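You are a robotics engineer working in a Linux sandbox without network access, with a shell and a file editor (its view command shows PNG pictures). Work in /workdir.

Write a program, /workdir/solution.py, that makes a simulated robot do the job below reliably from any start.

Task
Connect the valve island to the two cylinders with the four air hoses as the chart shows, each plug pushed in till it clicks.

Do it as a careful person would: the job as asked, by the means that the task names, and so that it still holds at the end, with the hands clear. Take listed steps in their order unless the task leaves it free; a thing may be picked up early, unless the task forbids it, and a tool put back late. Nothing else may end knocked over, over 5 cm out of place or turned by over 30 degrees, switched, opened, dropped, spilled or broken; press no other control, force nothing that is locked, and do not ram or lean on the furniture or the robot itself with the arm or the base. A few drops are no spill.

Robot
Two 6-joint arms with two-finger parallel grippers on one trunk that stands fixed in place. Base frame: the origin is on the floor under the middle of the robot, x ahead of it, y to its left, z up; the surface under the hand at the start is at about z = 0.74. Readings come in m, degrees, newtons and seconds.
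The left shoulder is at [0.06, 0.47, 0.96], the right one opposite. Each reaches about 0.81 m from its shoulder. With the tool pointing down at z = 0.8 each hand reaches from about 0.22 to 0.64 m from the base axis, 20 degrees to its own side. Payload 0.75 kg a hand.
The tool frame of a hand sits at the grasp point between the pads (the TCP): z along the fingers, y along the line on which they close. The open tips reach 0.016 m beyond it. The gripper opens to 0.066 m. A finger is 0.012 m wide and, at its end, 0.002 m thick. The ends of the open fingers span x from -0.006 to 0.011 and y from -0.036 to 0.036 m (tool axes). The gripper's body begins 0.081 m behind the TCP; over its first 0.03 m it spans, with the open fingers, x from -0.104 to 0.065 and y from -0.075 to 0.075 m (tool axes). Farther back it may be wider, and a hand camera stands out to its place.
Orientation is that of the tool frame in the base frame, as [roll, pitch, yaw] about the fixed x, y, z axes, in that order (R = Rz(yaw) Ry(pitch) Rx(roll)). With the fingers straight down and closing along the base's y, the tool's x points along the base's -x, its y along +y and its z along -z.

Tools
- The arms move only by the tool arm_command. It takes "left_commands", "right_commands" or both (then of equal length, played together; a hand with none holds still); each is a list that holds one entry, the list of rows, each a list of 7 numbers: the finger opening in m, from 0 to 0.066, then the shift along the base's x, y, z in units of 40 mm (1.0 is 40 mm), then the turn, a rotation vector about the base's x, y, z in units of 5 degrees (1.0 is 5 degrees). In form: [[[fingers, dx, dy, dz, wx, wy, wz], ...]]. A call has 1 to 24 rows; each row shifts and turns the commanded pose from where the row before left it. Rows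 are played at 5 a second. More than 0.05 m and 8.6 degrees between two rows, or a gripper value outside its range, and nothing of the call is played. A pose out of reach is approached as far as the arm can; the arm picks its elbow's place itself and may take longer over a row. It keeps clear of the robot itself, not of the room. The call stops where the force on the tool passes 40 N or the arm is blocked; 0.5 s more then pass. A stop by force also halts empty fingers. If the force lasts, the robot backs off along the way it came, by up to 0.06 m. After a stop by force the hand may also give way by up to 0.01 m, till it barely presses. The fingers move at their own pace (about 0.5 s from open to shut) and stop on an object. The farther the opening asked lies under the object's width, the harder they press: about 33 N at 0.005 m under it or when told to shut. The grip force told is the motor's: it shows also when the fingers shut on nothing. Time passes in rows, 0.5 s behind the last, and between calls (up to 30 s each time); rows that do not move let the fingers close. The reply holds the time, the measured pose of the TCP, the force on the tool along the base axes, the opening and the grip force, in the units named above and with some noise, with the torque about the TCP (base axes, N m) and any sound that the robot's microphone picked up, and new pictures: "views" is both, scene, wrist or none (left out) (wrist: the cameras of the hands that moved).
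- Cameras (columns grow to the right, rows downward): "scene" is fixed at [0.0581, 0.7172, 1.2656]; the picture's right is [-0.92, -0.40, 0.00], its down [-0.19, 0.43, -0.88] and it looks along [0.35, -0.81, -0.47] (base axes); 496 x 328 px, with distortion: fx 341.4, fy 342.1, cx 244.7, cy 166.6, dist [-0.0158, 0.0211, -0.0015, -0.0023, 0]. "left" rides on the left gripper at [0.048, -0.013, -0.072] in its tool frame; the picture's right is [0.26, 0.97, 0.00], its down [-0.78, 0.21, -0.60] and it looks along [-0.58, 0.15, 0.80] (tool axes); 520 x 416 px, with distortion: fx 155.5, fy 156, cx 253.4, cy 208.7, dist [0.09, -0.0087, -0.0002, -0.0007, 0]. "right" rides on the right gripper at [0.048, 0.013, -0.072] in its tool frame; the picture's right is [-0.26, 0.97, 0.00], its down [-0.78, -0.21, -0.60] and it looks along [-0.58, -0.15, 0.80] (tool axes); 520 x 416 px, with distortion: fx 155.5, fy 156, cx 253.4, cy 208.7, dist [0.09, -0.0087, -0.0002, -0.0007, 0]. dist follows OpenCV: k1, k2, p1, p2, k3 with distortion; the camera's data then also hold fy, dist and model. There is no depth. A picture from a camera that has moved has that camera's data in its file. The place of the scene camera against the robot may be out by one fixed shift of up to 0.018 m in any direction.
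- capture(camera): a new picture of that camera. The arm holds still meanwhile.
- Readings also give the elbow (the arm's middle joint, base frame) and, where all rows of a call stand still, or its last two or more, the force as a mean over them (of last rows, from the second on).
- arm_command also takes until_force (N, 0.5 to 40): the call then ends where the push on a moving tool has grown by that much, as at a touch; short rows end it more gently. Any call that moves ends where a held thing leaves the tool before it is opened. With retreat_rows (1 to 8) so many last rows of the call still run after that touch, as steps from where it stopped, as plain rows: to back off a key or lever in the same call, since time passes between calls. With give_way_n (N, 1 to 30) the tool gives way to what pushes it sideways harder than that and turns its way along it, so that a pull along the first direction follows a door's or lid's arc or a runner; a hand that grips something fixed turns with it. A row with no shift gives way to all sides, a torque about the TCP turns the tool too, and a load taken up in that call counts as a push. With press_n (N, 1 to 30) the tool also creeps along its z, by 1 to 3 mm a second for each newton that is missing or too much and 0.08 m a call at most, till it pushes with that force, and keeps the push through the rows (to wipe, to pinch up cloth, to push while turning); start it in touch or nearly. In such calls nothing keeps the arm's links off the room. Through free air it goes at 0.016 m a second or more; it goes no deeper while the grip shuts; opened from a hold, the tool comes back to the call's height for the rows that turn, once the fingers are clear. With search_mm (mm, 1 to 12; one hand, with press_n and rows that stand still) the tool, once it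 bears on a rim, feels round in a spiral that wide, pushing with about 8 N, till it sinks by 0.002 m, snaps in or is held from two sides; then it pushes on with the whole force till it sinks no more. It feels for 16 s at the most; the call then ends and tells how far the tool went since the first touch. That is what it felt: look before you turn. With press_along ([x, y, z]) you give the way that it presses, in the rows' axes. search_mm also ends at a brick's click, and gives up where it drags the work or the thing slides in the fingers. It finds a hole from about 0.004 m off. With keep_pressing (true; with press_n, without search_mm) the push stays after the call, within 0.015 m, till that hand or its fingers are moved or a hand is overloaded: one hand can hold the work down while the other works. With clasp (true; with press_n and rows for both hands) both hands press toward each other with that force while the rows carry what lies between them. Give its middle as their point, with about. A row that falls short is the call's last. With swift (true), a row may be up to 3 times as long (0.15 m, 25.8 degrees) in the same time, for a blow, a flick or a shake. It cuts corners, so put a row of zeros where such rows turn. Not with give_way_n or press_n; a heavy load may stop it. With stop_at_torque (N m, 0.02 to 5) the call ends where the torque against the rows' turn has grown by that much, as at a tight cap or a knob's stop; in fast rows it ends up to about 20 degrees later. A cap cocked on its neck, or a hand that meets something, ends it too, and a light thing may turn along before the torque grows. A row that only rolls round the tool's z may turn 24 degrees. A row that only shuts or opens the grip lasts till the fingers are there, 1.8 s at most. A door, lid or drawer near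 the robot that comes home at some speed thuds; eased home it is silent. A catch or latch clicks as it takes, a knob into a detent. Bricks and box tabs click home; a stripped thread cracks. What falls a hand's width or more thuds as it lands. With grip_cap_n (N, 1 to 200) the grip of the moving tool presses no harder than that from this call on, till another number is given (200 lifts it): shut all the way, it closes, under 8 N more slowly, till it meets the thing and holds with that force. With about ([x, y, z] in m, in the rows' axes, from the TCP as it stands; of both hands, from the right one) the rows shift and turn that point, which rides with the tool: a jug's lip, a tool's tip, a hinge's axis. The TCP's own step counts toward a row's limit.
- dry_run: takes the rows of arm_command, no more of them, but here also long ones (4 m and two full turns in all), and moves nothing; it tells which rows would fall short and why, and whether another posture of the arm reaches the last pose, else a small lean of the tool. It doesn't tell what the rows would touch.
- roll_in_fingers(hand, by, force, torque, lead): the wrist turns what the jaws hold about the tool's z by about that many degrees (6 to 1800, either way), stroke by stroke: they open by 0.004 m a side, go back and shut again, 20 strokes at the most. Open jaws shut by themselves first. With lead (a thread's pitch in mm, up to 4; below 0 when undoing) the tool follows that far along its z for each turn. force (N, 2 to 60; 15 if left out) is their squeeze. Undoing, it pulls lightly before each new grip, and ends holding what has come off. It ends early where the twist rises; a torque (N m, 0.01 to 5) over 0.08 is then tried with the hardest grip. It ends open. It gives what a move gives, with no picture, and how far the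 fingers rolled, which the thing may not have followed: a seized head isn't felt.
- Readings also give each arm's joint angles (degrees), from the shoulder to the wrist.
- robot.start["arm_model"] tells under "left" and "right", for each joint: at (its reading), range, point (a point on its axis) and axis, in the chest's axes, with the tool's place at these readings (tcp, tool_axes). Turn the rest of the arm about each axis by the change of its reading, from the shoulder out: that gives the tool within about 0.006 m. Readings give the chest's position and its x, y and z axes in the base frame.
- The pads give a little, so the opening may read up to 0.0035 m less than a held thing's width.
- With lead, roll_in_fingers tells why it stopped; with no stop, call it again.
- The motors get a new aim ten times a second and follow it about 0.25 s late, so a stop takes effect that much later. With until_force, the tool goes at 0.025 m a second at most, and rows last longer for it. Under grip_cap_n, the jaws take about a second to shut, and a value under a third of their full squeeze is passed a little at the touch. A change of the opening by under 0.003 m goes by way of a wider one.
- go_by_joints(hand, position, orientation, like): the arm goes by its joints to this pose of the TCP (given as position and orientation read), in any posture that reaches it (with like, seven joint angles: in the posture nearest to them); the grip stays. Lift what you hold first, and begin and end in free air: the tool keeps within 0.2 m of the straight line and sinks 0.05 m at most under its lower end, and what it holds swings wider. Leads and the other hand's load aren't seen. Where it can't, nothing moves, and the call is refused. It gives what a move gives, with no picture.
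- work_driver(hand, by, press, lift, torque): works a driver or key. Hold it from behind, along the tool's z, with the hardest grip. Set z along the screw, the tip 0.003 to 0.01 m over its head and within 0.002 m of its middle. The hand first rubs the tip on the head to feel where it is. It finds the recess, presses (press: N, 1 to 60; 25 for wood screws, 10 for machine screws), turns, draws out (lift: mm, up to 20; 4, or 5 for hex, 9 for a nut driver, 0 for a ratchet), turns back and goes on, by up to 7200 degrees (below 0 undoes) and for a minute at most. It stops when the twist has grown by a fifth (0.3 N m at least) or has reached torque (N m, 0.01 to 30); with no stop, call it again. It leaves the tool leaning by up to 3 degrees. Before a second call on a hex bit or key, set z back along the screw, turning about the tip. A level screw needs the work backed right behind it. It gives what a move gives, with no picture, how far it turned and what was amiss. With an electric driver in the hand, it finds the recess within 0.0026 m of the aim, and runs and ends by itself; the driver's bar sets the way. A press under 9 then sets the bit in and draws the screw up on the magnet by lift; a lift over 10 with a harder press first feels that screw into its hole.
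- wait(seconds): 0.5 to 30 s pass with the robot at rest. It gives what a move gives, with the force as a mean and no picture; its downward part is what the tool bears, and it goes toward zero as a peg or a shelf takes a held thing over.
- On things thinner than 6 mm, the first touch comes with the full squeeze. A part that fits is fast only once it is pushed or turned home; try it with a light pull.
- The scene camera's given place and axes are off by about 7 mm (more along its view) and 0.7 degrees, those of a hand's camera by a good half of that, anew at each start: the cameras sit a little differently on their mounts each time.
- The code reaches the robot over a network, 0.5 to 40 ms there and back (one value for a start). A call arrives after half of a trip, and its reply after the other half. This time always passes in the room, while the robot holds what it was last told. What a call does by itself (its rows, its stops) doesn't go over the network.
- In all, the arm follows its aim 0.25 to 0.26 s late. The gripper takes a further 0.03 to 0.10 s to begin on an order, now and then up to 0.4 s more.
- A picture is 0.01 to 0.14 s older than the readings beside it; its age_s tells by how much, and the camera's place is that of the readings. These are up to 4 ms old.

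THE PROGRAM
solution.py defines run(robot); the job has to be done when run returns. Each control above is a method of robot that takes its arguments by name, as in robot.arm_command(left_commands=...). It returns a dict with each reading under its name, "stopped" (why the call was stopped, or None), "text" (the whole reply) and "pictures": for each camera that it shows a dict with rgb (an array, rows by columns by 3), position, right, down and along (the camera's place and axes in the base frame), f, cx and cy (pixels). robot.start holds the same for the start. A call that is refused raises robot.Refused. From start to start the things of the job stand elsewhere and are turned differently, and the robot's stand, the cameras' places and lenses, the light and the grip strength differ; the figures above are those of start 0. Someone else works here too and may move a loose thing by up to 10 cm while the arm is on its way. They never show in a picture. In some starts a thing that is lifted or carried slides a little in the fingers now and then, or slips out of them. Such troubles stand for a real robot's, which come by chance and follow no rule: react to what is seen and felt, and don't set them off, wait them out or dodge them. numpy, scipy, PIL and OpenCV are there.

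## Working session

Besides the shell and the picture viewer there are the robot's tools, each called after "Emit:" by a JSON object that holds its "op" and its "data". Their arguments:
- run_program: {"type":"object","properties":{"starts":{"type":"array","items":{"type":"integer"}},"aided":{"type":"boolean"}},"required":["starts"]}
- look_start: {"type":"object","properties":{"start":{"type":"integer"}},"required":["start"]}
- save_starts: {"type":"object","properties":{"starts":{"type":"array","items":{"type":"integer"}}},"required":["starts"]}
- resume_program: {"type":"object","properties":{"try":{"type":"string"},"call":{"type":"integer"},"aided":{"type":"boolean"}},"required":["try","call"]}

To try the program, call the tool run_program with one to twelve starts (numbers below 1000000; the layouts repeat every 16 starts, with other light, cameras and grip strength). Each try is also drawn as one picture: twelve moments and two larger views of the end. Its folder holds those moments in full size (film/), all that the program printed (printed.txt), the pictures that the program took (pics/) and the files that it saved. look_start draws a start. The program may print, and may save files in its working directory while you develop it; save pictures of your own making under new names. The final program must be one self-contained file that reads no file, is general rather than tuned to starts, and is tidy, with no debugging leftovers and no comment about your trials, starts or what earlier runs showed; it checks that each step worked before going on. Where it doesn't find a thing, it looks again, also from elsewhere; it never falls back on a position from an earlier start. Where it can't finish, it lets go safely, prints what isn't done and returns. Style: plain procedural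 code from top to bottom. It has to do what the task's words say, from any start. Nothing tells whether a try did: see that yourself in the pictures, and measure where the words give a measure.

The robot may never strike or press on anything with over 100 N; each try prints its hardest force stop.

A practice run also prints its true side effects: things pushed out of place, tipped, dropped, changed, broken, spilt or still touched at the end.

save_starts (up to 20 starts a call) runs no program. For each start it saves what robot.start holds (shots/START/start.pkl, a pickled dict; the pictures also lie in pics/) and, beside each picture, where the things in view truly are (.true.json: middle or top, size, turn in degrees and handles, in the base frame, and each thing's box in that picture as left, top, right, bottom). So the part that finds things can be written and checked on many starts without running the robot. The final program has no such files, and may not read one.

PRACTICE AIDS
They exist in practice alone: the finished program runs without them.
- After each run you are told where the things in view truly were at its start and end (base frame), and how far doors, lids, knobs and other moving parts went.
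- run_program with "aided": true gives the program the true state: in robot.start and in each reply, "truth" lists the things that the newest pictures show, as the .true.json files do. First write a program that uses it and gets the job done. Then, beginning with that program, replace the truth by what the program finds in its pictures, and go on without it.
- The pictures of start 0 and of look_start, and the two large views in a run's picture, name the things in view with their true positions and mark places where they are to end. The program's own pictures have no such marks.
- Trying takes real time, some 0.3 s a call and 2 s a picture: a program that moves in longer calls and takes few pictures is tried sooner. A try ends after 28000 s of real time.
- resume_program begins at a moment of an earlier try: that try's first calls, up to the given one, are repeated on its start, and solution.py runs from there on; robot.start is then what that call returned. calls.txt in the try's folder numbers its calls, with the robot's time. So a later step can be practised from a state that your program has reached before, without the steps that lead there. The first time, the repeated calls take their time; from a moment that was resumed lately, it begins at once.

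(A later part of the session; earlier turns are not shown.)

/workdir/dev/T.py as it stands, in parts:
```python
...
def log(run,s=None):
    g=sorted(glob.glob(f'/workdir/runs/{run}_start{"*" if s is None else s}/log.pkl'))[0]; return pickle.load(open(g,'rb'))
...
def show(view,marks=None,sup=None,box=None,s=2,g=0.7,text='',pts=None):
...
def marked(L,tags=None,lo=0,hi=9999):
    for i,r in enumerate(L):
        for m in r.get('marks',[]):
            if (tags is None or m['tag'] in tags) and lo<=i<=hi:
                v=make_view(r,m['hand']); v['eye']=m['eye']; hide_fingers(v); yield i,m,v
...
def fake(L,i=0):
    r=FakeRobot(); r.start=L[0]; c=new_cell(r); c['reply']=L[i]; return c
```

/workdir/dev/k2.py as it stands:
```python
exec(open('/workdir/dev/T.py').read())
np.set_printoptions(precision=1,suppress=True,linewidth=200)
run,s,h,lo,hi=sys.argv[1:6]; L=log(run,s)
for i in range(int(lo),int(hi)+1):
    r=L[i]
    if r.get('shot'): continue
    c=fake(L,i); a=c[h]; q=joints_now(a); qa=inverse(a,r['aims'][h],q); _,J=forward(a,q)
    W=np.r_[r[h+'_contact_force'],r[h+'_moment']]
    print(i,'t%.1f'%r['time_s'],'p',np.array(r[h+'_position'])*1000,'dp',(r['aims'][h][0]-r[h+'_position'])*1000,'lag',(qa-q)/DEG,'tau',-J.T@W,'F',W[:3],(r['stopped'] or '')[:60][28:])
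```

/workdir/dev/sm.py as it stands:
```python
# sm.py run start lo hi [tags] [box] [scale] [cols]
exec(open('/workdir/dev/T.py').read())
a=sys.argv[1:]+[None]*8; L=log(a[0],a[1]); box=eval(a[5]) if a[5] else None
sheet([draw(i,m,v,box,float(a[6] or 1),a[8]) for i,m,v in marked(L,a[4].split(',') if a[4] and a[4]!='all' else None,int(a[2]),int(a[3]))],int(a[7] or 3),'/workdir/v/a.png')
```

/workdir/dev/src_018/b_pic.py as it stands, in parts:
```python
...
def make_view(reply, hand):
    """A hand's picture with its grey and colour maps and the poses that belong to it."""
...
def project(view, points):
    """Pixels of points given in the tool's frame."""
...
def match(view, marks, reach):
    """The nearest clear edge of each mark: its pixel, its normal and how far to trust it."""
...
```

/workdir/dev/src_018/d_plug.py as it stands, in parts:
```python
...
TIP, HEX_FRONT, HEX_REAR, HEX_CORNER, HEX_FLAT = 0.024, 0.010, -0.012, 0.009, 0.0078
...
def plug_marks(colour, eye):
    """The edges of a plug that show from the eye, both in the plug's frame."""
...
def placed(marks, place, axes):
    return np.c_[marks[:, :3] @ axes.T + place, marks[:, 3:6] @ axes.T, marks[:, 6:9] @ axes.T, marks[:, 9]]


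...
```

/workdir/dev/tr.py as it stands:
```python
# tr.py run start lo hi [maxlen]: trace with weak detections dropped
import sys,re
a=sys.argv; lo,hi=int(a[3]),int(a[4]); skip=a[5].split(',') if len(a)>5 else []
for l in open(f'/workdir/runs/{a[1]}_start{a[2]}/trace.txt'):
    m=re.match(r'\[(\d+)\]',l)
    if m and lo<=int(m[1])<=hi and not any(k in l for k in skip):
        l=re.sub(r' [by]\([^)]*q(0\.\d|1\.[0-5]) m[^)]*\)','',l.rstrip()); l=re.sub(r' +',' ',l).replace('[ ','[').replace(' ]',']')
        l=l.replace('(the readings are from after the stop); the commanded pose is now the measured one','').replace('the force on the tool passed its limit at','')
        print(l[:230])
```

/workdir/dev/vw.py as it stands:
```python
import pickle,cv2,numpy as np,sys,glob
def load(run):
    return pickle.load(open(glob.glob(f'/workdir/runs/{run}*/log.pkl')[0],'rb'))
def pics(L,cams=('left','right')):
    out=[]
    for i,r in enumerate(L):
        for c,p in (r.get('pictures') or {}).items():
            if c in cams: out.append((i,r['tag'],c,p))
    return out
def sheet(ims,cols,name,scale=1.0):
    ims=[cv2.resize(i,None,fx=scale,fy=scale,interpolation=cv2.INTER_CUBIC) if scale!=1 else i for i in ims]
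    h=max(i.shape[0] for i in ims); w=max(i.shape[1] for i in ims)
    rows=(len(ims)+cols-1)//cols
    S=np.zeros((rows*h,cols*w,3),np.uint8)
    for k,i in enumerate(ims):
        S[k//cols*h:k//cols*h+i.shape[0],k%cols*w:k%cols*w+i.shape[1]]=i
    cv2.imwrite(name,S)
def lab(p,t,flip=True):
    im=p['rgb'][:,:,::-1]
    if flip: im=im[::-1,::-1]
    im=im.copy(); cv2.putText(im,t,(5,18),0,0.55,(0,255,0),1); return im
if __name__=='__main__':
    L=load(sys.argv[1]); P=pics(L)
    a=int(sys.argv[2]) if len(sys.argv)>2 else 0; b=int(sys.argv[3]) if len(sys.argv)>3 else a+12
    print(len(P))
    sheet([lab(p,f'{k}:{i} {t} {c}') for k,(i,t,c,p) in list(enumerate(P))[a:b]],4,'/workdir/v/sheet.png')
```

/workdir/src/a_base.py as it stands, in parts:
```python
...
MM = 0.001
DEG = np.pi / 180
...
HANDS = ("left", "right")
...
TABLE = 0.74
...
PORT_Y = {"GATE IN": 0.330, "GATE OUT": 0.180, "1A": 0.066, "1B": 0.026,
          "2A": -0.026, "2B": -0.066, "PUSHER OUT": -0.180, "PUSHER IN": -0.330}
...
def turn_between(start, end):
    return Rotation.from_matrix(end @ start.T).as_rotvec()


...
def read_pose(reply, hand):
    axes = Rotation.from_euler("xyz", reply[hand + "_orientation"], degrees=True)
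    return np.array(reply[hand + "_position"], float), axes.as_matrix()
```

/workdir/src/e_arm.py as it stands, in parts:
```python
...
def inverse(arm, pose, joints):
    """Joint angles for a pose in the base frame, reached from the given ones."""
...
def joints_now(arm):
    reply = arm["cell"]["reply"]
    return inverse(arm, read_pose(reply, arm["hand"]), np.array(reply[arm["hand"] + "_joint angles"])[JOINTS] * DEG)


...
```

```bash
cd /workdir; python dev/k2.py 020 1 right 279 296 | cut -c1-220; echo; python dev/k2.py 020 1 right 305 317 | cut -c1-220; echo;  python dev/k2.py 020 1 left 411 428 | cut -c1-220
```

```text
279 t424.8 p [ 410.7 -339.3  846. ] dp [0.8 0.2 3.2] lag [ 0.6 -0.8  0.8 -2.3 -1.1  1.9] tau [ 0.1 -0.6  2.   0.   1.2 -0.1] F [ 7.5  2.6 -3.7] 
280 t426.4 p [ 427.6 -335.4  789.2] dp [ 5.3  0.8 -0.5] lag [ 0.4  0.4 -0.3 -2.7 -1.   2.8] tau [ 0.   0.1 -1.5 -0.1 -0.9 -0.1] F [-4.4 -1.5  2.7] 
281 t427.4 p [ 433.4 -335.2  796.4] dp [7.1 2.9 8.7] lag [ 0.4 -0.9 -0.3 -1.8 -0.7  1.5] tau [-0.  -2.  -1.5 -0.2 -0.2 -0.1] F [-1.1 -0.3 -5.1] 
282 t428.3 p [ 431.8 -333.9  792.4] dp [ 2.3  0.8 -1.2] lag [ 0.3  0.3  0.  -1.8 -0.8  1.4] tau [ 0.1 -0.2 -1.4  0.  -0.8  0. ] F [-3.4 -1.6  1.4] 
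284 t429.2 p [ 439.7 -336.2  794.1] dp [ 3.3 -0.   0.3] lag [ 0.2  0.1 -0.1 -1.9 -0.6  1.4] tau [-0.2 -0.3 -2.  -0.1 -0.9 -0. ] F [-5.7 -1.6  1.3] 
285 t430.2 p [ 441.7 -336.   798.7] dp [6.3 0.2 8.9] lag [ 0.2 -1.2  0.2 -2.5 -1.   2.3] tau [ 0.4 -2.2 -1.2  0.1 -0.1  0. ] F [ 0.5 -0.8 -5.9] 
286 t431.1 p [ 440.9 -337.2  795.2] dp [-1.8 -2.5 -3.9] lag [ 0.3  0.3  0.7 -2.3 -0.8  2.2] tau [ 0.3  1.   1.   0.1  0.3 -0. ] F [ 1.5 -0.2  1.8] 
288 t432.0 p [ 442.2 -337.5  794.2] dp [ 3.8 -0.7 -0.3] lag [ 0.1  0.2 -0.  -2.  -1.   2. ] tau [-0.2 -0.6 -2.4 -0.1 -1.   0. ] F [-6.5 -1.8  0.7] 
289 t432.9 p [ 443.2 -336.6  796. ] dp [ 9.3  0.6 11. ] lag [ 0.2 -1.4  0.  -2.8 -1.4  2.6] tau [-0.2 -2.7 -2.1 -0.2 -0.5 -0.1] F [-1.7  0.1 -6.1] 
290 t433.9 p [ 443.3 -336.2  795.6] dp [ 6.1 -2.4 -0.6] lag [-0.1  0.3 -0.  -2.7 -1.5  2. ] tau [-0.3  0.5 -2.8 -0.3 -1.5 -0.1] F [-9.5 -2.3  4.7] 
291 t434.8 p [ 443.  -336.2  794.7] dp [ 6.7 -3.1  0.3] lag [-0.4  0.2 -0.1 -2.  -1.4  1.2] tau [-0.6  0.2 -2.1 -0.3 -1.3 -0.1] F [-7.  -0.7  3.7] 
292 t435.7 p [ 443.1 -336.5  794.8] dp [11.5 -2.4 12.3] lag [-0.3 -1.5 -0.  -2.8 -1.5  2.4] tau [-1.  -2.8 -2.3 -0.3 -0.7  0. ] F [-2.9  1.6 -5.7] 
293 t437.4 p [ 443.4 -336.6  792.7] dp [13.8 -6.4  3.2] lag [-0.8  0.3 -0.9 -3.1 -1.2  2.5] tau [-1.5 -0.3 -5.7 -0.7 -2.9 -0.1] F [-17.5  -2.    5.9] 
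294 t439.0 p [ 443.3 -336.9  792.4] dp [15.2 -7.7 16.2] lag [-1.2 -2.  -0.1 -2.7 -1.5  1.9] tau [-2.  -3.  -1.9 -0.7 -0.4 -0. ] F [-2.1  4.5 -6.6] 
295 t440.3 p [ 443.5 -337.3  793.2] dp [22.1 -7.3 20.6] lag [-1.4 -2.  -0.9 -3.1 -1.7  2.2] tau [-1.9 -4.7 -5.6 -0.8 -2.  -0. ] F [-10.    1.5  -7.7] 
296 t441.8 p [ 443.3 -337.5  793.4] dp [ 6.6 -3.7  4. ] lag [-0.4 -0.5  0.2 -2.4 -1.4  1.8] tau [-1.1 -0.2 -0.4 -0.4 -0.2 -0.1] F [-1.8  2.5  0.2] 

305 t451.3 p [ 441.9 -336.1  800.7] dp [ 1.6 -0.6  5.7] lag [ 0.3 -1.1  0.8 -2.3 -1.1  2.1] tau [-0.4 -0.7  1.9 -0.   1.2  0. ] F [ 6.7  3.3 -4.5] 
306 t452.3 p [ 439.  -338.   794.9] dp [-1.2 -2.2 -2.9] lag [ 0.3  0.2  0.7 -2.3 -0.9  2.1] tau [ 0.2  0.9  0.6 -0.   0.2 -0. ] F [ 0.3 -0.3  1.9] 
307 t453.2 p [ 441.2 -336.5  799.3] dp [6.  0.8 8.8] lag [ 0.3 -1.2  0.2 -2.4 -1.1  2.1] tau [-0.2 -1.6 -0.3 -0.1  0.1 -0.1] F [ 1.8  1.4 -4.5] 
308 t454.1 p [ 439.8 -338.8  794.4] dp [-0.8 -0.9 -1.9] lag [ 0.4  0.1  0.5 -2.  -0.8  1.8] tau [-0.   0.5 -0.2  0.  -0.1  0. ] F [-1.7 -0.6  1.6] 
310 t455.1 p [ 443.4 -337.4  795.6] dp [3.  0.2 0.4] lag [ 0.3  0.1 -0.  -1.9 -0.7  1.6] tau [ 0.2 -0.3 -2.2  0.1 -1.1  0.1] F [-5.9 -2.8  1.5] 
311 t456.0 p [ 444.  -337.2  797.8] dp [ 7.2  1.2 10.8] lag [ 0.3 -1.4  0.1 -2.4 -1.   2. ] tau [-0.6 -2.2 -1.4 -0.2 -0.1  0.1] F [-1.   1.1 -5.6] 
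312 t456.9 p [ 444.3 -336.4  797.4] dp [-1.  -1.7 -3.8] lag [ 0.3  0.3  0.7 -2.3 -1.1  2.1] tau [-0.2  1.9  0.9  0.  -0.   0. ] F [-0.7  0.2  5.3] 
313 t457.8 p [ 444.4 -336.1  797.2] dp [-1.  -2.9 -3.8] lag [ 0.   0.3  0.7 -1.8 -1.   1.5] tau [-0.2  2.5  1.5 -0.1  0.2 -0. ] F [0.  0.7 6.2] 
314 t458.8 p [ 444.1 -336.1  797. ] dp [-1.4 -4.2 -3.8] lag [-0.1  0.3  0.6 -1.6 -0.6  1.5] tau [-0.4  2.3  0.8  0.   0.1  0.1] F [-2.2  0.   5.9] 
315 t460.3 p [ 443.3 -339.7  793.5] dp [10.2 -0.6  3. ] lag [-0.   0.1 -0.6 -2.5 -1.5  2.1] tau [-0.7 -0.5 -4.8 -0.2 -2.5  0. ] F [-14.1  -3.    4.3] 
316 t461.8 p [ 443.2 -339.8  794.8] dp [11.4 -1.6 14.4] lag [-0.1 -1.9  0.3 -3.  -1.8  2.5] tau [-0.9 -2.5 -0.8 -0.4  0.  -0.1] F [ 1.5  3.  -6.5] 
317 t463.1 p [ 443.3 -339.6  795. ] dp [19.4 -1.9 19.7] lag [-0.6 -2.  -0.7 -2.8 -2.   1.5] tau [-1.2 -4.  -4.4 -0.7 -1.5 -0.1] F [-7.   1.1 -7. ] 

411 t587.7 p [415.8 313.9 798. ] dp [ 3.2 -1.2 -4. ] lag [ 0.5  1.3 -1.1 -2.9  0.9  3.6] tau [-0.1  0.5  0.  -0.   0.1 -0. ] F [-1.   0.3  1.3] 
412 t588.6 p [418.1 313.9 803.8] dp [ 9.6 -5.   6.6] lag [ 0.5  0.1 -1.8 -2.   1.2  2.7] tau [ 0.  -1.7 -1.2 -0.1 -0.1 -0. ] F [-0.4  0.3 -4.7] 
413 t589.5 p [416.2 314.4 798.7] dp [ 6.  -4.2 -2.4] lag [ 0.6  1.4 -1.7 -1.8  1.   2.7] tau [-0.1 -0.4 -2.1 -0.1 -0.8  0. ] F [-5.4  2.2  1.2] 
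415 t590.5 p [425.6 316.2 797.7] dp [ 7.3 -2.6 -0.9] lag [ 0.5  1.2 -1.7 -2.9  1.1  3.6] tau [ 0.2 -0.3 -2.1 -0.  -0.8  0.1] F [-5.2  3.   1.3] 
416 t591.4 p [428.6 316.3 803.5] dp [ 9.9 -4.4  7.4] lag [ 0.4 -0.1 -1.4 -3.3  0.5  3.8] tau [ 0.2 -1.8 -1.  -0.1 -0.1 -0.1] F [ 0.5  0.3 -5.1] 
417 t592.3 p [426.6 317.3 798.4] dp [ 2.6 -1.9 -4.6] lag [ 0.5  1.3 -1.  -2.2  0.6  2.8] tau [-0.   1.1  0.7 -0.   0.1 -0.1] F [ 0.1 -0.4  2.9] 
418 t593.2 p [427.1 316.1 801.8] dp [10.  -5.1  7.4] lag [ 0.4 -0.  -1.7 -1.3  0.8  1.8] tau [-0.4 -2.  -1.2 -0.1 -0.   0. ] F [-0.4 -0.8 -5.7] 
419 t594.2 p [424.9 316.3 797.2] dp [ 7.6 -2.9 -1.3] lag [ 0.3  1.2 -1.7 -2.1  0.7  2.7] tau [ 0.1  0.5 -1.1 -0.  -0.5  0. ] F [-4.   2.2  2.8] 
421 t595.1 p [430.3 315.9 799.4] dp [ 7.8 -2.  -0.4] lag [ 0.2  1.  -1.5 -2.6  0.6  3.2] tau [-0.  -0.2 -1.3 -0.2 -0.6 -0.1] F [-3.6  1.2  1.2] 
422 t596.1 p [432.1 316.7 802.7] dp [ 6.4 -2.4  5.5] lag [ 0.4 -0.1 -1.1 -2.4  1.   2.9] tau [-0.3 -0.4  2.   0.   0.8 -0.1] F [ 6.1 -3.7 -3.4] 
423 t597.0 p [429.9 318.1 798.3] dp [ 6.7 -4.2 -1.1] lag [ 0.7  1.2 -1.9 -2.6  1.3  3.3] tau [ 0.8 -0.  -1.5  0.  -0.8  0. ] F [-3.3  3.6  1.5] 
424 t597.9 p [431.5 316.7 802.7] dp [ 9.8 -5.9  7.9] lag [ 0.6 -0.1 -1.7 -2.2  0.8  2.8] tau [ 0.  -1.4 -0.3 -0.2 -0.  -0.1] F [ 1.5 -1.  -3.9] 
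425 t598.8 p [430.2 316.5 798.2] dp [ 2.8 -1.5 -3.9] lag [ 0.3  1.2 -1.1 -1.   0.8  1.6] tau [ 0.3  1.2  1.2  0.1  0.2 -0. ] F [ 1.8 -0.2  2.8] 
426 t600.4 p [436.  316.1 799.8] dp [ 7.6 -2.  -0.9] lag [ 0.2  1.1 -1.6 -2.1  0.6  2.6] tau [ 0.1 -0.1 -2.1 -0.  -0.9  0.1] F [-5.6  2.8  2. ] 
427 t601.5 p [438.4 317.2 800.4] dp [12.1 -1.6  2. ] lag [-0.1  1.  -2.  -3.   0.4  3.5] tau [-0.6 -1.3 -3.2 -0.2 -1.2  0.1] F [-7.3  1.5 -0.2] 
428 t602.6 p [440.3 317.2 800.5] dp [15.1 -0.5  4. ] lag [-0.5  0.9 -2.4 -2.2  0.5  2.5] tau [-0.9 -0.9 -3.9 -0.4 -1.6 -0.1] F [-10.2   1.6   2.3] 
```

```bash
cd /workdir; cat > dev/t22.py <<'E'
exec(open('/workdir/dev/T.py').read())
out={}
for run,ss in (('020',(0,1,2,5,8,13)),):
  for s in ss:
    L=log(run,s)
    for h in HANDS:
        rows=[];prev=None
        for i,r in enumerate(L):
            if i==0 or r.get('shot'): continue
            c=fake(L,i); a=c[h]; q=joints_now(a); qa=inverse(a,r['aims'][h],q)
            changed=prev is None or np.abs(qa-prev).max()>1e-4
            if changed: rows.append(np.r_[i,q/DEG,qa/DEG,r[h+'_position'],r[h+'_grip_width'],(r['sag'][h]/DEG),bool(r['stopped'])])
            prev=qa
        out[s,h]=np.array(rows)
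pickle.dump(out,open('/workdir/dev/lags.pkl','wb'))
E
python dev/t22.py; python dev/sm.py 020 1 279 360 rig "(60,60,460,400)" 1.2 3
```

```text
(no output)
```

View /workdir/v/a.png

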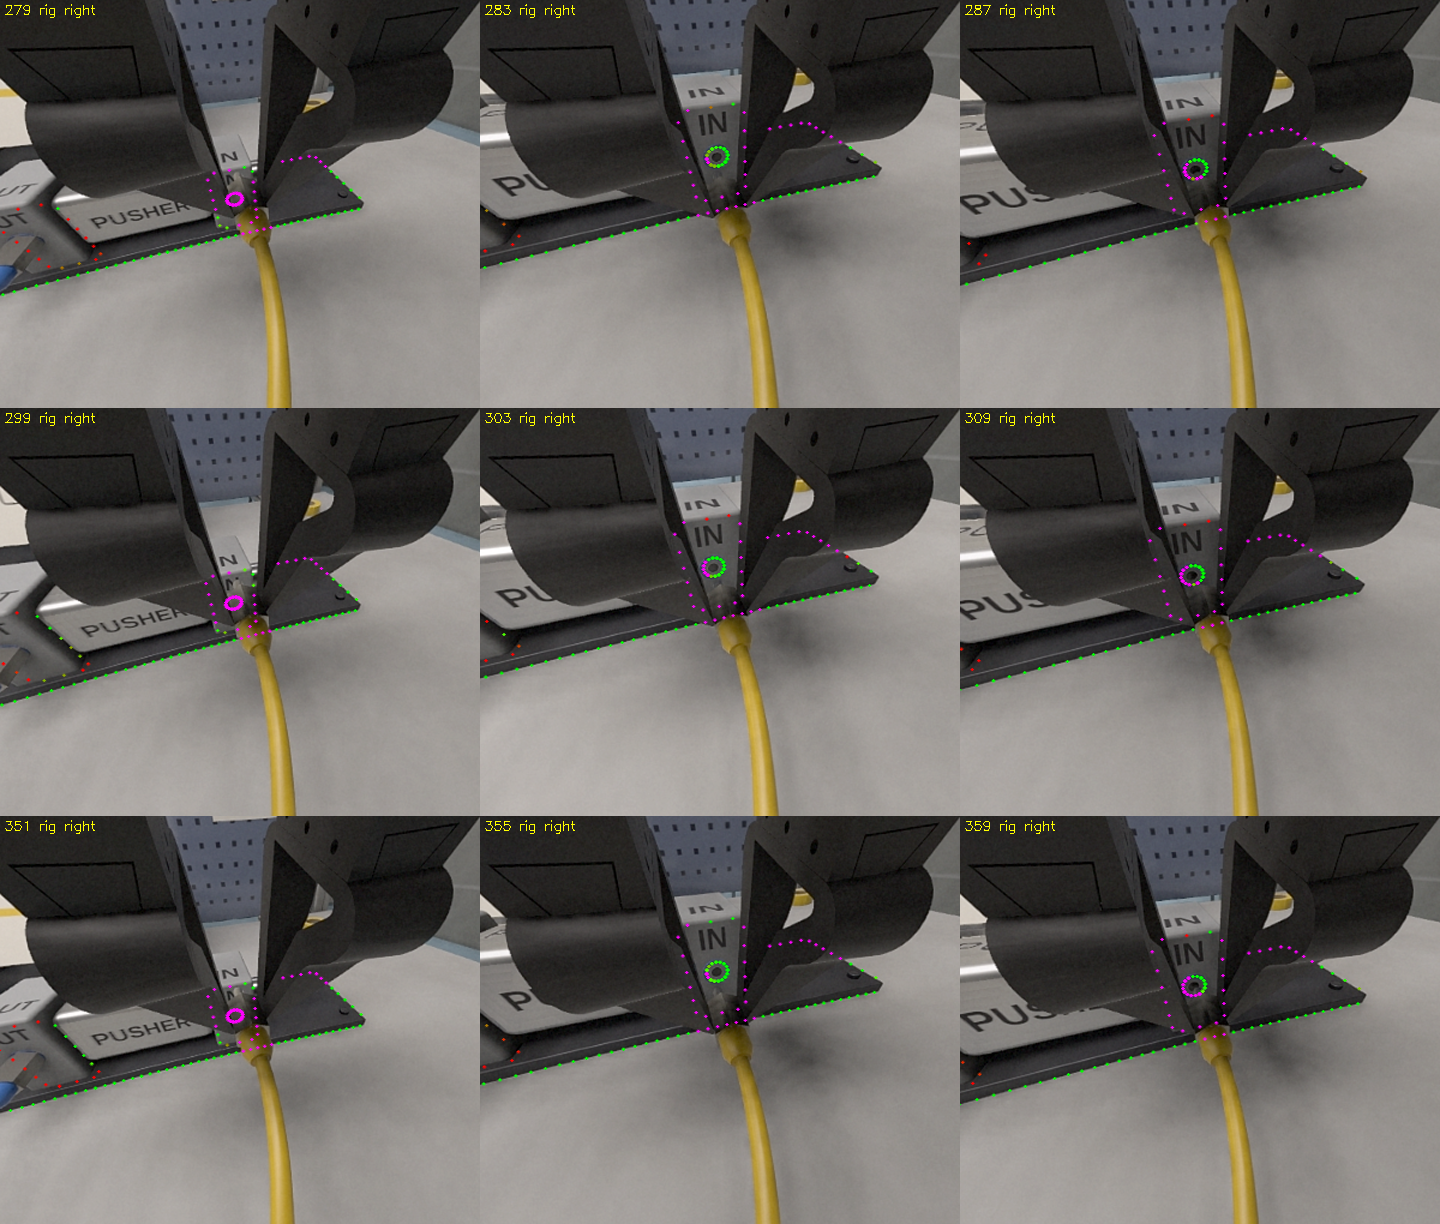

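```bash
cd /workdir; cat > dev/t23.py <<'E'
exec(open('/workdir/dev/T.py').read())
import re
def rig_cases(run,starts):
    for s in starts:
        L=log(run,s); tr=open(f'/workdir/runs/{run}_start{s}/trace.txt').read().splitlines()
        n0=0
        for k,l in enumerate(tr):
            n=re.match(r'\[(\d+)\]',l)
            if not n: continue
            n=int(n[1])
            if ' try ' in l: n0=n
            if ' seen ' in l and 'TRUE' in l:
                ms=list(marked(L,['rig'],n0,n))[-3:]
                if len(ms)<3: continue
                i,mk,v=ms[-1]; r=L[i]; p=read_pose(r,mk['hand'])[0]
                t=min([t for t in r['truth'] if t['name']=='hose plug'],key=lambda t:np.linalg.norm(t['centre']-p))
                y,e=np.radians(t['yaw']),np.radians(t['tilt']-90)
                ax=np.array([-np.sin(y)*np.cos(e),np.cos(y)*np.cos(e),np.sin(e)]); ax*=np.sign(ax[0])
                c=np.array(t['centre'],float); off=np.array([0.465 if c[0]<0.46 else 0.515,round(c[1]-PORT_Y[mk['port']],2),TABLE])
                views=[]
                for j,m,v in ms:
                    views.append(dict(reply={k:x for k,x in L[j].items() if k not in('marks','truth')},eye=m['eye'],now=m['now'],fit=m['fit']))
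                yield dict(s=s,n=n,views=views,c=c-off,ax=ax,port=mk['port'],hand=mk['hand'],filled=mk['filled'],plug=mk['plug']['pose'])
if __name__=='__main__':
    C=list(rig_cases('020',(0,1,2,5,8,13)))
    for s in (0,1,2,8):
        try: C+=list(rig_cases('018',(s,)))
        except Exception as e: print(s,e)
    pickle.dump(C,open('/workdir/dev/rig.pkl','wb'))
    for k,c in enumerate(C):
        place,axes=c['views'][-1]['fit']; m,f=c['plug']
        print(k,c['s'],c['n'],c['hand'][0],c['port'],((place+axes@(m+TIP*f[:,0])-c['c']-TIP*c['ax'])/MM).round(1),np.degrees(axes@f[:,0]-c['ax'])[1:].round(1),'lean',[ (turn_between(read_pose(v['reply'],c['hand'])[1],v['fit'][1])/DEG).round(1) for v in c['views']][::2])
E
python dev/t23.py
```

```text
0 0 34 l 1B [-1.2  0.3  0.1] [0.3 0.1] lean [array([1.3, 1.5, 0.8]), array([1.3, 1.5, 0.9])]
1 0 80 r 2A [-0.9  2.5 -1.7] [ 5.1 -2.7] lean [array([-0.7, -2.4,  2.5]), array([-0.9, -2.7,  2.5])]
2 0 97 r 2A [-1.6  1.8 -0.5] [ 3.2 -2.1] lean [array([-0.8, -2.8,  2.4]), array([-0.9, -2.7,  2.5])]
3 1 36 l 1B [-0.8  0.1 -0.2] [-0.   0.3] lean [array([-2.4,  5.1,  4.3]), array([-2.6,  5. ,  4.6])]
4 1 84 r 2A [-1.2  0.2 -0.5] [-0.1  0. ] lean [array([-1.8, -4. ,  2.9]), array([-1.9, -3.9,  3. ])]
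5 1 117 r 2B [-1.1  0.1 -0.1] [0.2 0.4] lean [array([-1.9, -3.9,  3.2]), array([-2. , -3.8,  3.3])]
6 1 162 l 1A [-1.5 -0.3 -0.8] [-0.   0.3] lean [array([-2.5,  4.6,  4.6]), array([-2.5,  4.3,  5.2])]
7 1 194 l GATE OUT [-0.6  0.1 -0.6] [-0.1  0.1] lean [array([-2.5,  3.5,  6.1]), array([-2.5,  3.3,  6.4])]
8 1 226 r PUSHER OUT [ 1.   0.5 -1.5] [0.2 0.2] lean [array([-2.2, -3.5,  3.7]), array([-2.1, -3.1,  3.9])]
9 1 287 r PUSHER IN [-5.   2.   2.6] [2.  2.2] lean [array([-1.1, -5.1,  5.1]), array([-1.2, -5.2,  5.2])]
10 1 309 r PUSHER IN [-5.1  2.3  2.9] [2.1 3. ] lean [array([-1.9, -5.2,  4.6]), array([-1.6, -5.2,  4.9])]
11 1 359 r PUSHER IN [-3.5 -0.1  0. ] [-0.3 -0.9] lean [array([-1.3, -4.3,  5. ]), array([-1.5, -4.3,  5. ])]
12 1 381 r PUSHER IN [-5.4  2.6  2.6] [2.9 2.9] lean [array([-1.6, -5.4,  4.8]), array([-1.5, -5.5,  5. ])]
13 1 420 l GATE IN [ 1.1  0.4 -0.6] [ 1.7 -3.5] lean [array([-0.6,  2.8,  8.8]), array([-0.7,  2.8,  8.8])]
14 2 42 l 1B [-2.6 -0.9 -0.4] [-0.  -2.9] lean [array([ 0.5, -2.6, -1.3]), array([ 0.6, -2.5, -1.3])]
15 2 90 r 2A [-1.3 -0.   0.2] [-0.  -2.7] lean [array([ 3.5,  1.7, -2.3]), array([ 3.2,  1.4, -2.7])]
16 2 141 r 2B [-1.2  1.1  0.2] [ 0.8 -1.9] lean [array([ 3.1,  1.3, -2.4]), array([ 3.2,  1.2, -2.5])]
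17 2 262 l 1A [-0.7  0.8 -1.1] [ 3.3 -1.9] lean [array([ 0.7, -2.3, -1.3]), array([ 1. , -2.1, -1.2])]
18 5 35 l 1B [-1.6 -0.8 -0.9] [-0.7 -3. ] lean [array([ 0.2, -0.5, -0.4]), array([ 0.3, -0.7, -0.5])]
19 5 53 l 1B [-2.8 -0.1 -1.6] [-0.8 -6.2] lean [array([ 0.1, -0.6, -0.6]), array([ 0.2, -0.6, -0.6])]
20 5 67 l 1B [-1.1  0.3 -1.1] [ 0.3 -2.8] lean [array([ 0.2, -0.7, -0.4]), array([ 0.3, -0.8, -0.5])]
21 5 82 l 1B [-2.5 -0.3 -2.2] [-0.7 -6. ] lean [array([ 0.1, -0.6, -0.5]), array([ 0.2, -0.7, -0.6])]
22 5 98 l 1B [-1.  -0.4 -2.2] [-0.2 -4.9] lean [array([ 0.2, -0.6, -0.5]), array([ 0.2, -0.6, -0.6])]
23 5 117 l 1B [-0.8  0.3 -2.3] [ 0.  -4.2] lean [array([ 0.2, -0.6, -0.5]), array([ 0.2, -0.7, -0.6])]
24 5 159 l 1B [-1.1 -0.8 -1.1] [-1.1 -0.8] lean [array([ 0.3, -0.6, -0.4]), array([ 0.4, -0.9, -0.4])]
25 5 211 r 2A [-1.3  0.5 -0.4] [-0.1 -0.2] lean [array([-3.2, -2.3,  1.3]), array([-2.7, -1.9,  1.9])]
26 5 263 r 2B [-1.7 -0.1  0.1] [-0.7 -1.8] lean [array([-2.6, -2.1,  1.6]), array([-2.8, -2. ,  1.5])]
27 5 357 l 1A [-1.6 -0.5 -0.3] [ 0.1 -1.8] lean [array([ 0.5, -0.6, -0.4]), array([ 0.4, -0.8, -0.5])]
28 5 412 l GATE OUT [ 0.6  0.6 -1. ] [ 1.2 -0.9] lean [array([ 0.7, -0.3, -0.5]), array([ 0.6, -0.4, -0.7])]
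29 8 80 l 1B [-1.6 -0.  -0.8] [ 0.2 -2.8] lean [array([-2. ,  2.4,  6.2]), array([-2. ,  2.1,  6.4])]
30 8 165 r 2A [-1.5  2.   1.6] [3.7 2.2] lean [array([3.4, 1.2, 0.1]), array([ 3.3,  0.9, -0. ])]
31 8 217 r 2B [-1.6 -1.5 -0.7] [-4.2 -2.1] lean [array([3.2, 1.5, 0.1]), array([ 3.2,  1.4, -0. ])]
32 8 234 r 2B [-1.4 -1.5 -0. ] [-4.3 -2.1] lean [array([3.2, 1.5, 0.1]), array([3.3, 1.3, 0. ])]
33 8 286 l 1A [-6.6 -0.3  0.7] [ 0.6 -6.2] lean [array([-2.3,  2.4,  6.5]), array([-2.2,  2.2,  6.8])]
34 8 300 l 1A [-4.8 -0.6  1.3] [-0.6 -4.4] lean [array([-2.3,  2.4,  6.4]), array([-2.1,  2.2,  6.8])]
35 8 314 l 1A [-0.4  1.8  5. ] [4.2 5. ] lean [array([-1.3,  2.7,  6.6]), array([-1.2,  2.5,  6.9])]
36 8 332 l 1A [-4.3 -1.4  1.6] [-2.2 -3.2] lean [array([-1.8,  2.9,  6.6]), array([-1.9,  2.4,  6.7])]
37 13 37 l 1B [-0.2  0.3 -0.8] [-0.2 -0.9] lean [array([ 0.1, -2.3, -3.8]), array([-0.1, -2.3, -4. ])]
38 13 55 l 1B [-0.1 -0.2 -0.8] [-0.1 -0.9] lean [array([-0.2, -2.4, -3.9]), array([-0.3, -2.4, -4. ])]
39 13 106 l 1B [-1.3  0.2 -0.9] [ 0.2 -0. ] lean [array([ 0. , -2.6, -3.7]), array([-0.2, -2.6, -3.8])]
40 13 156 l 1B [ 0.4  0.2 -1.8] [ 0.3 -3. ] lean [array([ 0.5, -2.1, -4.1]), array([-0. , -2.2, -4. ])]
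41 13 203 l 1B [-0.2 -0.8 -1. ] [-1.  -0.2] lean [array([-0.1, -2.6, -3.8]), array([-0.4, -2.5, -3.9])]
42 0 36 r 2A [-0.7 -0.7 -0.7] [-1.1  0.2] lean [array([-0.9, -2.7,  2.3]), array([-1. , -2.9,  2.3])]
43 0 62 l GATE OUT [-0.9 -0.4 -0.9] [-0.8  0.3] lean [array([1. , 1.4, 0.9]), array([1. , 1.5, 1. ])]
44 0 83 l GATE OUT [-0.9  0.1 -0.3] [0.2 0.1] lean [array([1. , 1.6, 0.9]), array([1.1, 1.4, 1.1])]
45 1 39 r 2A [ 0.1  0.1 -1.5] [0.1 0.8] lean [array([-1.9, -4.2,  2.7]), array([-2.1, -4.2,  2.7])]
46 1 61 l GATE OUT [-1.2  0.4 -0.3] [ 0.3 -0. ] lean [array([-2.9,  3.4,  5.6]), array([-3. ,  3.4,  5.9])]
47 2 54 r 2A [-0.1  0.4 -1. ] [ 0.  -0.2] lean [array([ 3.3,  1.2, -2.6]), array([ 3.2,  1.2, -2.8])]
48 2 76 r 2A [-0.8 -0.4  0.1] [-1.   0.1] lean [array([ 3.1,  1. , -2.8]), array([ 3.2,  1.1, -2.8])]
49 2 101 r 2A [-1.4  1.1  0.7] [ 0.9 -0.7] lean [array([ 3.2,  1.2, -2.7]), array([ 3.2,  1.2, -2.8])]
50 2 125 r 2A [-1.2 -0.2 -0.2] [ 0.  -1.3] lean [array([ 3.2,  1.1, -2.8]), array([ 3.3,  1.2, -2.7])]
51 2 154 r 2A [-0.9  0.5  0.2] [ 1.  -0.5] lean [array([ 3.2,  1.1, -2.6]), array([ 3.2,  1.2, -2.8])]
52 2 379 r 2A [ 0.2  0.3 -0.4] [-0.1 -0.5] lean [array([ 3.2,  1.2, -2.7]), array([ 3.2,  1.3, -2.8])]
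53 2 401 r 2A [-0.5 -0.4 -0.2] [-0.3 -0.7] lean [array([ 3.2,  1.1, -2.7]), array([ 3.2,  1.1, -2.8])]
54 2 418 r 2A [-1.   0.6 -0.3] [ 0.1 -0.6] lean [array([ 3.1,  1.1, -2.8]), array([ 3.2,  1.1, -2.8])]
55 2 444 r 2A [-0.4  0.5 -1.1] [ 0.1 -0.4] lean [array([ 3.2,  1. , -2.8]), array([ 3.2,  1. , -2.7])]
56 2 464 r 2A [-0.4  0.3 -0.2] [-0.  -0.7] lean [array([ 3.2,  1. , -2.7]), array([ 3.1,  1. , -2.8])]
57 8 36 r 2A [ 0.5  0.6 -0.3] [1. 1.] lean [array([ 3.4,  0.8, -0.1]), array([ 3.3,  0.7, -0.3])]
58 8 59 l GATE OUT [-1.1  1.2 -0.8] [ 3.9 -2. ] lean [array([-2. ,  2.1,  6.8]), array([-2. ,  1.9,  6.9])]
```

```bash
cd /workdir; cat > dev/t24.py <<'E'
exec(open('/workdir/dev/T.py').read())
C=pickle.load(open('/workdir/dev/held.pkl','rb'))
ims=[]
for k in map(int,sys.argv[1].split(',')):
    c=C[k]; v=c['view']; o=c['old']; place,axes=c['fit']
    m=axes.T@(c['c']-place); a=axes.T@c['ax']
    print(k,c['s'],c['n'],c['hand'],'true',m/MM,np.degrees(a[1:]),'old',o['pose'][0]/MM,np.degrees(o['pose'][1][1:,0]),'w',v['opening'])
    p=project(v,o['pose'][0]); x,y=int(519-p[0]),int(415-p[1])
    ims.append(show(v,None,box=(x-35,y-50,x+35,y+35),s=4,g=0.55,text=str(k)))
    ims.append(show(v,o['marks'],o['support'],box=(x-35,y-50,x+35,y+35),s=4,g=0.55,text=str(k)))
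sheet(ims,6,'/workdir/v/a.png')
E
python dev/t24.py 1,2,17,30,31,32,35,58,4
```

```text
1 0 75 right true [-0.1  -0.45 10.  ] [-6.13 17.67] old [ 0.99 -0.05 10.15] [-1.06 20.33] w 0.0165
2 0 91 right true [-0.51 -0.65 10.72] [-4.07 17.08] old [ 0.88 -0.13  9.86] [-0.93 19.13] w 0.0165
17 2 256 left true [-1.27  1.15 10.77] [-2.57 15.12] old [-0.45  0.54 10.83] [ 0.77 16.99] w 0.0166
30 8 160 right true [-0.05 -0.9  12.14] [-4.69 19.45] old [ 1.19 -0.34 11.03] [-0.67 18.12] w 0.0161
31 8 212 right true [-0.54 -0.63 10.94] [ 4.33 18.03] old [ 1.02 -0.35 10.18] [ 0.14 20.08] w 0.0164
32 8 228 right true [-0.05 -0.59 11.49] [ 4.09 18.04] old [ 1.06 -0.32 10.12] [-0.24 20.1 ] w 0.0164
35 8 308 left true [ 0.8   0.18 16.2 ] [-3.   19.43] old [ 0.56  0.25 13.2 ] [ 1.19 14.73] w 0.0146
58 8 51 left true [ 2.61  0.59 10.87] [-3.24 16.09] old [ 3.68  0.16 10.46] [ 0.64 17.99] w 0.0164
4 1 79 right true [ 1.34 -0.32  9.19] [-0.86 18.87] old [ 2.68 -0.05  9.3 ] [-0.99 18.86] w 0.0166
```

View /workdir/v/a.png

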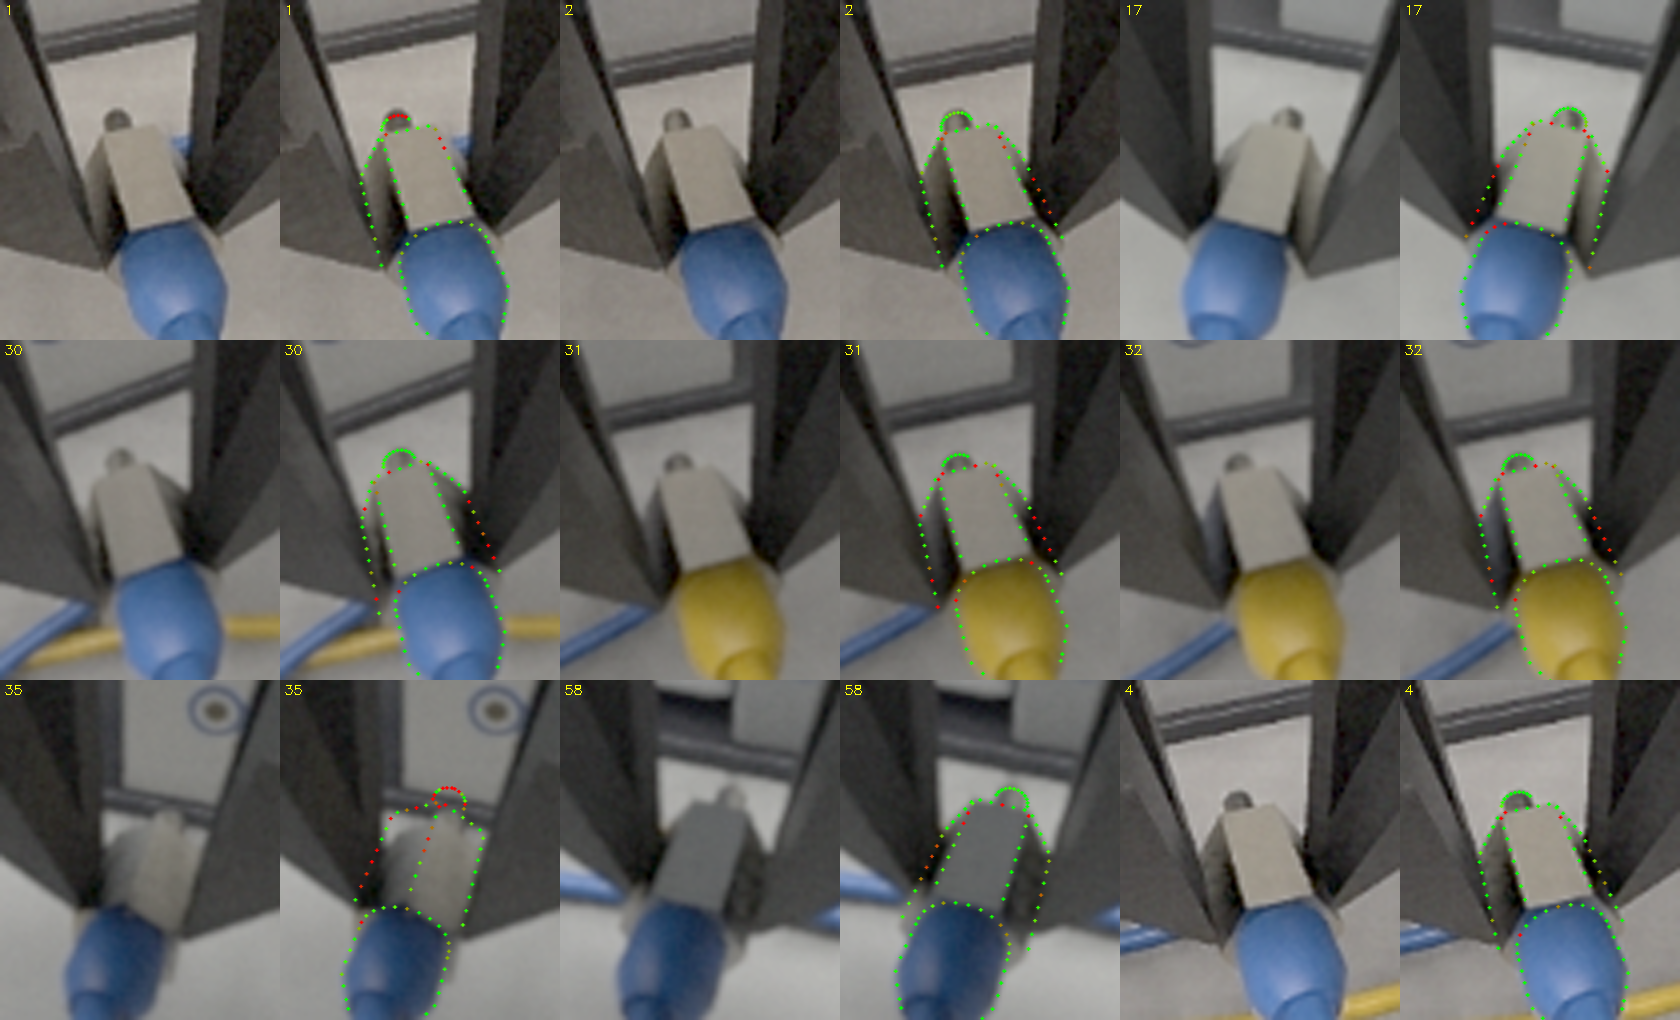

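```bash
cd /workdir; cat > dev/t25.py <<'E'
exec(open('/workdir/dev/T.py').read())
C=pickle.load(open('/workdir/dev/rig.pkl','rb'))
ims=[]
for k in map(int,sys.argv[1].split(',')):
    c=C[k]; w=c['views'][-1]; v=make_view(w['reply'],c['hand']); v['eye']=w['eye']; m,f=c['plug']
    mk=placed(plug_marks('blue',(v['eye']-m)@f),m,f)
    p=project(v,m); x,y=int(519-p[0]),int(415-p[1])
    ims.append(show(v,None,box=(x-35,y-60,x+35,y+45),s=4,g=0.55,text=str(k)))
    ims.append(show(v,mk,None,box=(x-35,y-60,x+35,y+45),s=4,g=0.55,text=str(k)))
sheet(ims,6,'/workdir/v/a.png')
E
python dev/t25.py 1,2,17,30,31,58; python dev/tr.py 020 8 155 250 "rig [,sees"|cut -c1-150;  python dev/tr.py 020 0 70 110 "rig [,sees"|cut -c1-150
```

```text
[155] down [2.5 1.7 2.9] F[0 0 9] lean 0
[157] grasped [-1. -0. 11.2] off [2.5 1.8 2.9] 0.0166
[160] right held [1.2 -0.3 11.] tilt 18.4 yaw -0.7 roll -9 boot 0.82 metal 0.74 tip 1.42 w 16.1 clear 4.24
[160] try 2A 0 0 roll 10
[165] seen [-7.5 0.3 -0.2] TRUE [411.1 51.7 -0.2] yaw 176 pitch 2
[169] ready [-3.2 -0.2 0.1]
[170] touch [0.6 -0.4 0.]
[171] push 5 [1.5 0.2 0.] F[-6 -2 0] 0.0161 False
[172] push 8 [3.1 0.4 0.6] F[-12 -6 -1] 0.0161 False
[173] push 12 [6.8 0.5 2.4] F[-17 -7 -1] 0.0159 False
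[174] push 15 [8.5 0.7 2.7] F[-14 0 2] 0.0146 False
[175] push 18 [9. 0.9 2.7] F[-25 -16 3] 0.0146 False
[176] push 20 [9.4 0.9 2.7] F[-25 -15 3] 0.0146 False
[177] push 22 [12.3 0.9 2.5] F[-22 -12 0] 0.0146 True
[177] RESULT 2A
[184] left take yellow [-47.9 324.9 7.3] 89.2 room [30. 30.]
[189] down [-1. 0.8 1.5] F[-13 4 24] lean -6
[191] grasped [-0.1 -0. 12.8] off [-1.3 0.4 2.2] 0.0164
[194] drawn 0.41 y(-131 -178 7.6 y-95 q2.5 m0.7) [array([30., 30.])]
[201] right take yellow [-128.9 -179.9 8.3] -94.5 room [30. 30.]
[207] down [0.7 -0.2 2.6] F[-6 -10 15] lean 0
[209] grasped [-0.8 0. 11.1] off [-0.5 0.2 2.5] 0.0166
[212] right held [1. -0.3 10.2] tilt 20.5 yaw 0.1 roll -2 boot 0.79 metal 0.68 tip 0.98 w 16.4 clear 4.67
[212] try 2B 0 0 roll 0
[217] seen [-9.7 -0.8 -0.9] TRUE [456.9 50.7 -0.2] yaw 4 pitch 2
[222] ready [-2.8 -0.4 -0.5]
[223] touch [-1. 2.2 -0.6]
[224] push 5 [-1.2 3.2 0.3] F[-6 2 -5] 0.0164 False
[225] push 8 [-1.1 3.5 0.6] F[-9 0 -5] 0.0164 False
[228] right held [1.1 -0.3 10.1] tilt 20.5 yaw -0.2 roll -2 boot 0.83 metal 0.72 tip 1.23 w 16.4 clear 4.61
[228] try 2B 0 0.8 roll 0
[234] seen [-8.5 -0.9 -1.] TRUE [457.9 50.7 -0.2] yaw 4 pitch 2
[236] ready [-5. 0.4 -0.3]
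[237] touch [1.2 -0.4 -1.4]
[238] push 5 [2.7 0.2 -1.2] F[-11 -8 2] 0.0164 False
[239] push 8 [5.6 0.1 -1.1] F[-11 -3 0] 0.0164 False
[240] push 12 [7.4 0.8 -0.9] F[-20 -12 0] 0.0164 False
[241] push 15 [8. 1.1 -0.8] F[-24 -14 0] 0.0164 False
[242] push 18 [8.5 1.2 -0.7] F[-27 -14 1] 0.0164 False
[243] push 20 [9.3 1.1 -0.7] F[-24 -12 0] 0.0164 False
[244] push 22 [12.2 1.2 -0.7] F[-26 -13 1] 0.0164 True
[244] RESULT 2B
[70] down [0.3 -0.5 0.1] F[0 0 12] lean 0
[72] grasped [0.1 0. 10.8] off [0. -0.8 0.4] 0.0165
[75] right held [1. -0.1 10.1] tilt 20.8 yaw -1.1 roll 0 boot 0.87 metal 0.72 tip 0.54 w 16.5 clear 4.66
[75] try 2A 0 0 roll 0
[80] seen [-9. 0.4 -0.4] TRUE [456.9 -2.1 1.3] yaw -5 pitch 3
[85] ready [-4.3 -0.4 -0.1]
[86] touch [-1. 1.4 0.6]
[87] push 5 [-0.7 1.7 0.3] F[-9 -4 1] 0.0165 False
[88] push 8 [-0.6 1.8 -0.2] F[-15 -5 1] 0.0165 False
[91] right held [0.9 -0.1 9.9] tilt 19.5 yaw -0.9 roll -0 boot 0.89 metal 0.79 tip 1.28 w 16.5 clear 4.76
[91] try 2A 0 0.8 roll 0
[97] seen [-8.6 -0.4 -0.5] TRUE [458. -2.3 0.8] yaw -3 pitch 2
[102] ready [-3.8 -1.8 -1.6]
[103] touch [1.4 -0.2 -1.6]
[104] push 5 [3.2 -0.1 -1.6] F[-12 -9 1] 0.0165 False
[105] push 8 [6.2 -0.2 -1.6] F[-10 -4 1] 0.0165 False
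[106] push 12 [8.2 0.2 -1.7] F[-20 -10 1] 0.0165 False
[107] push 15 [10.7 0.1 -1.7] F[-22 -8 0] 0.0165 False
[108] push 18 [13.4 0.4 -1.6] F[-26 -13 3] 0.0165 True
[108] RESULT 2A
```

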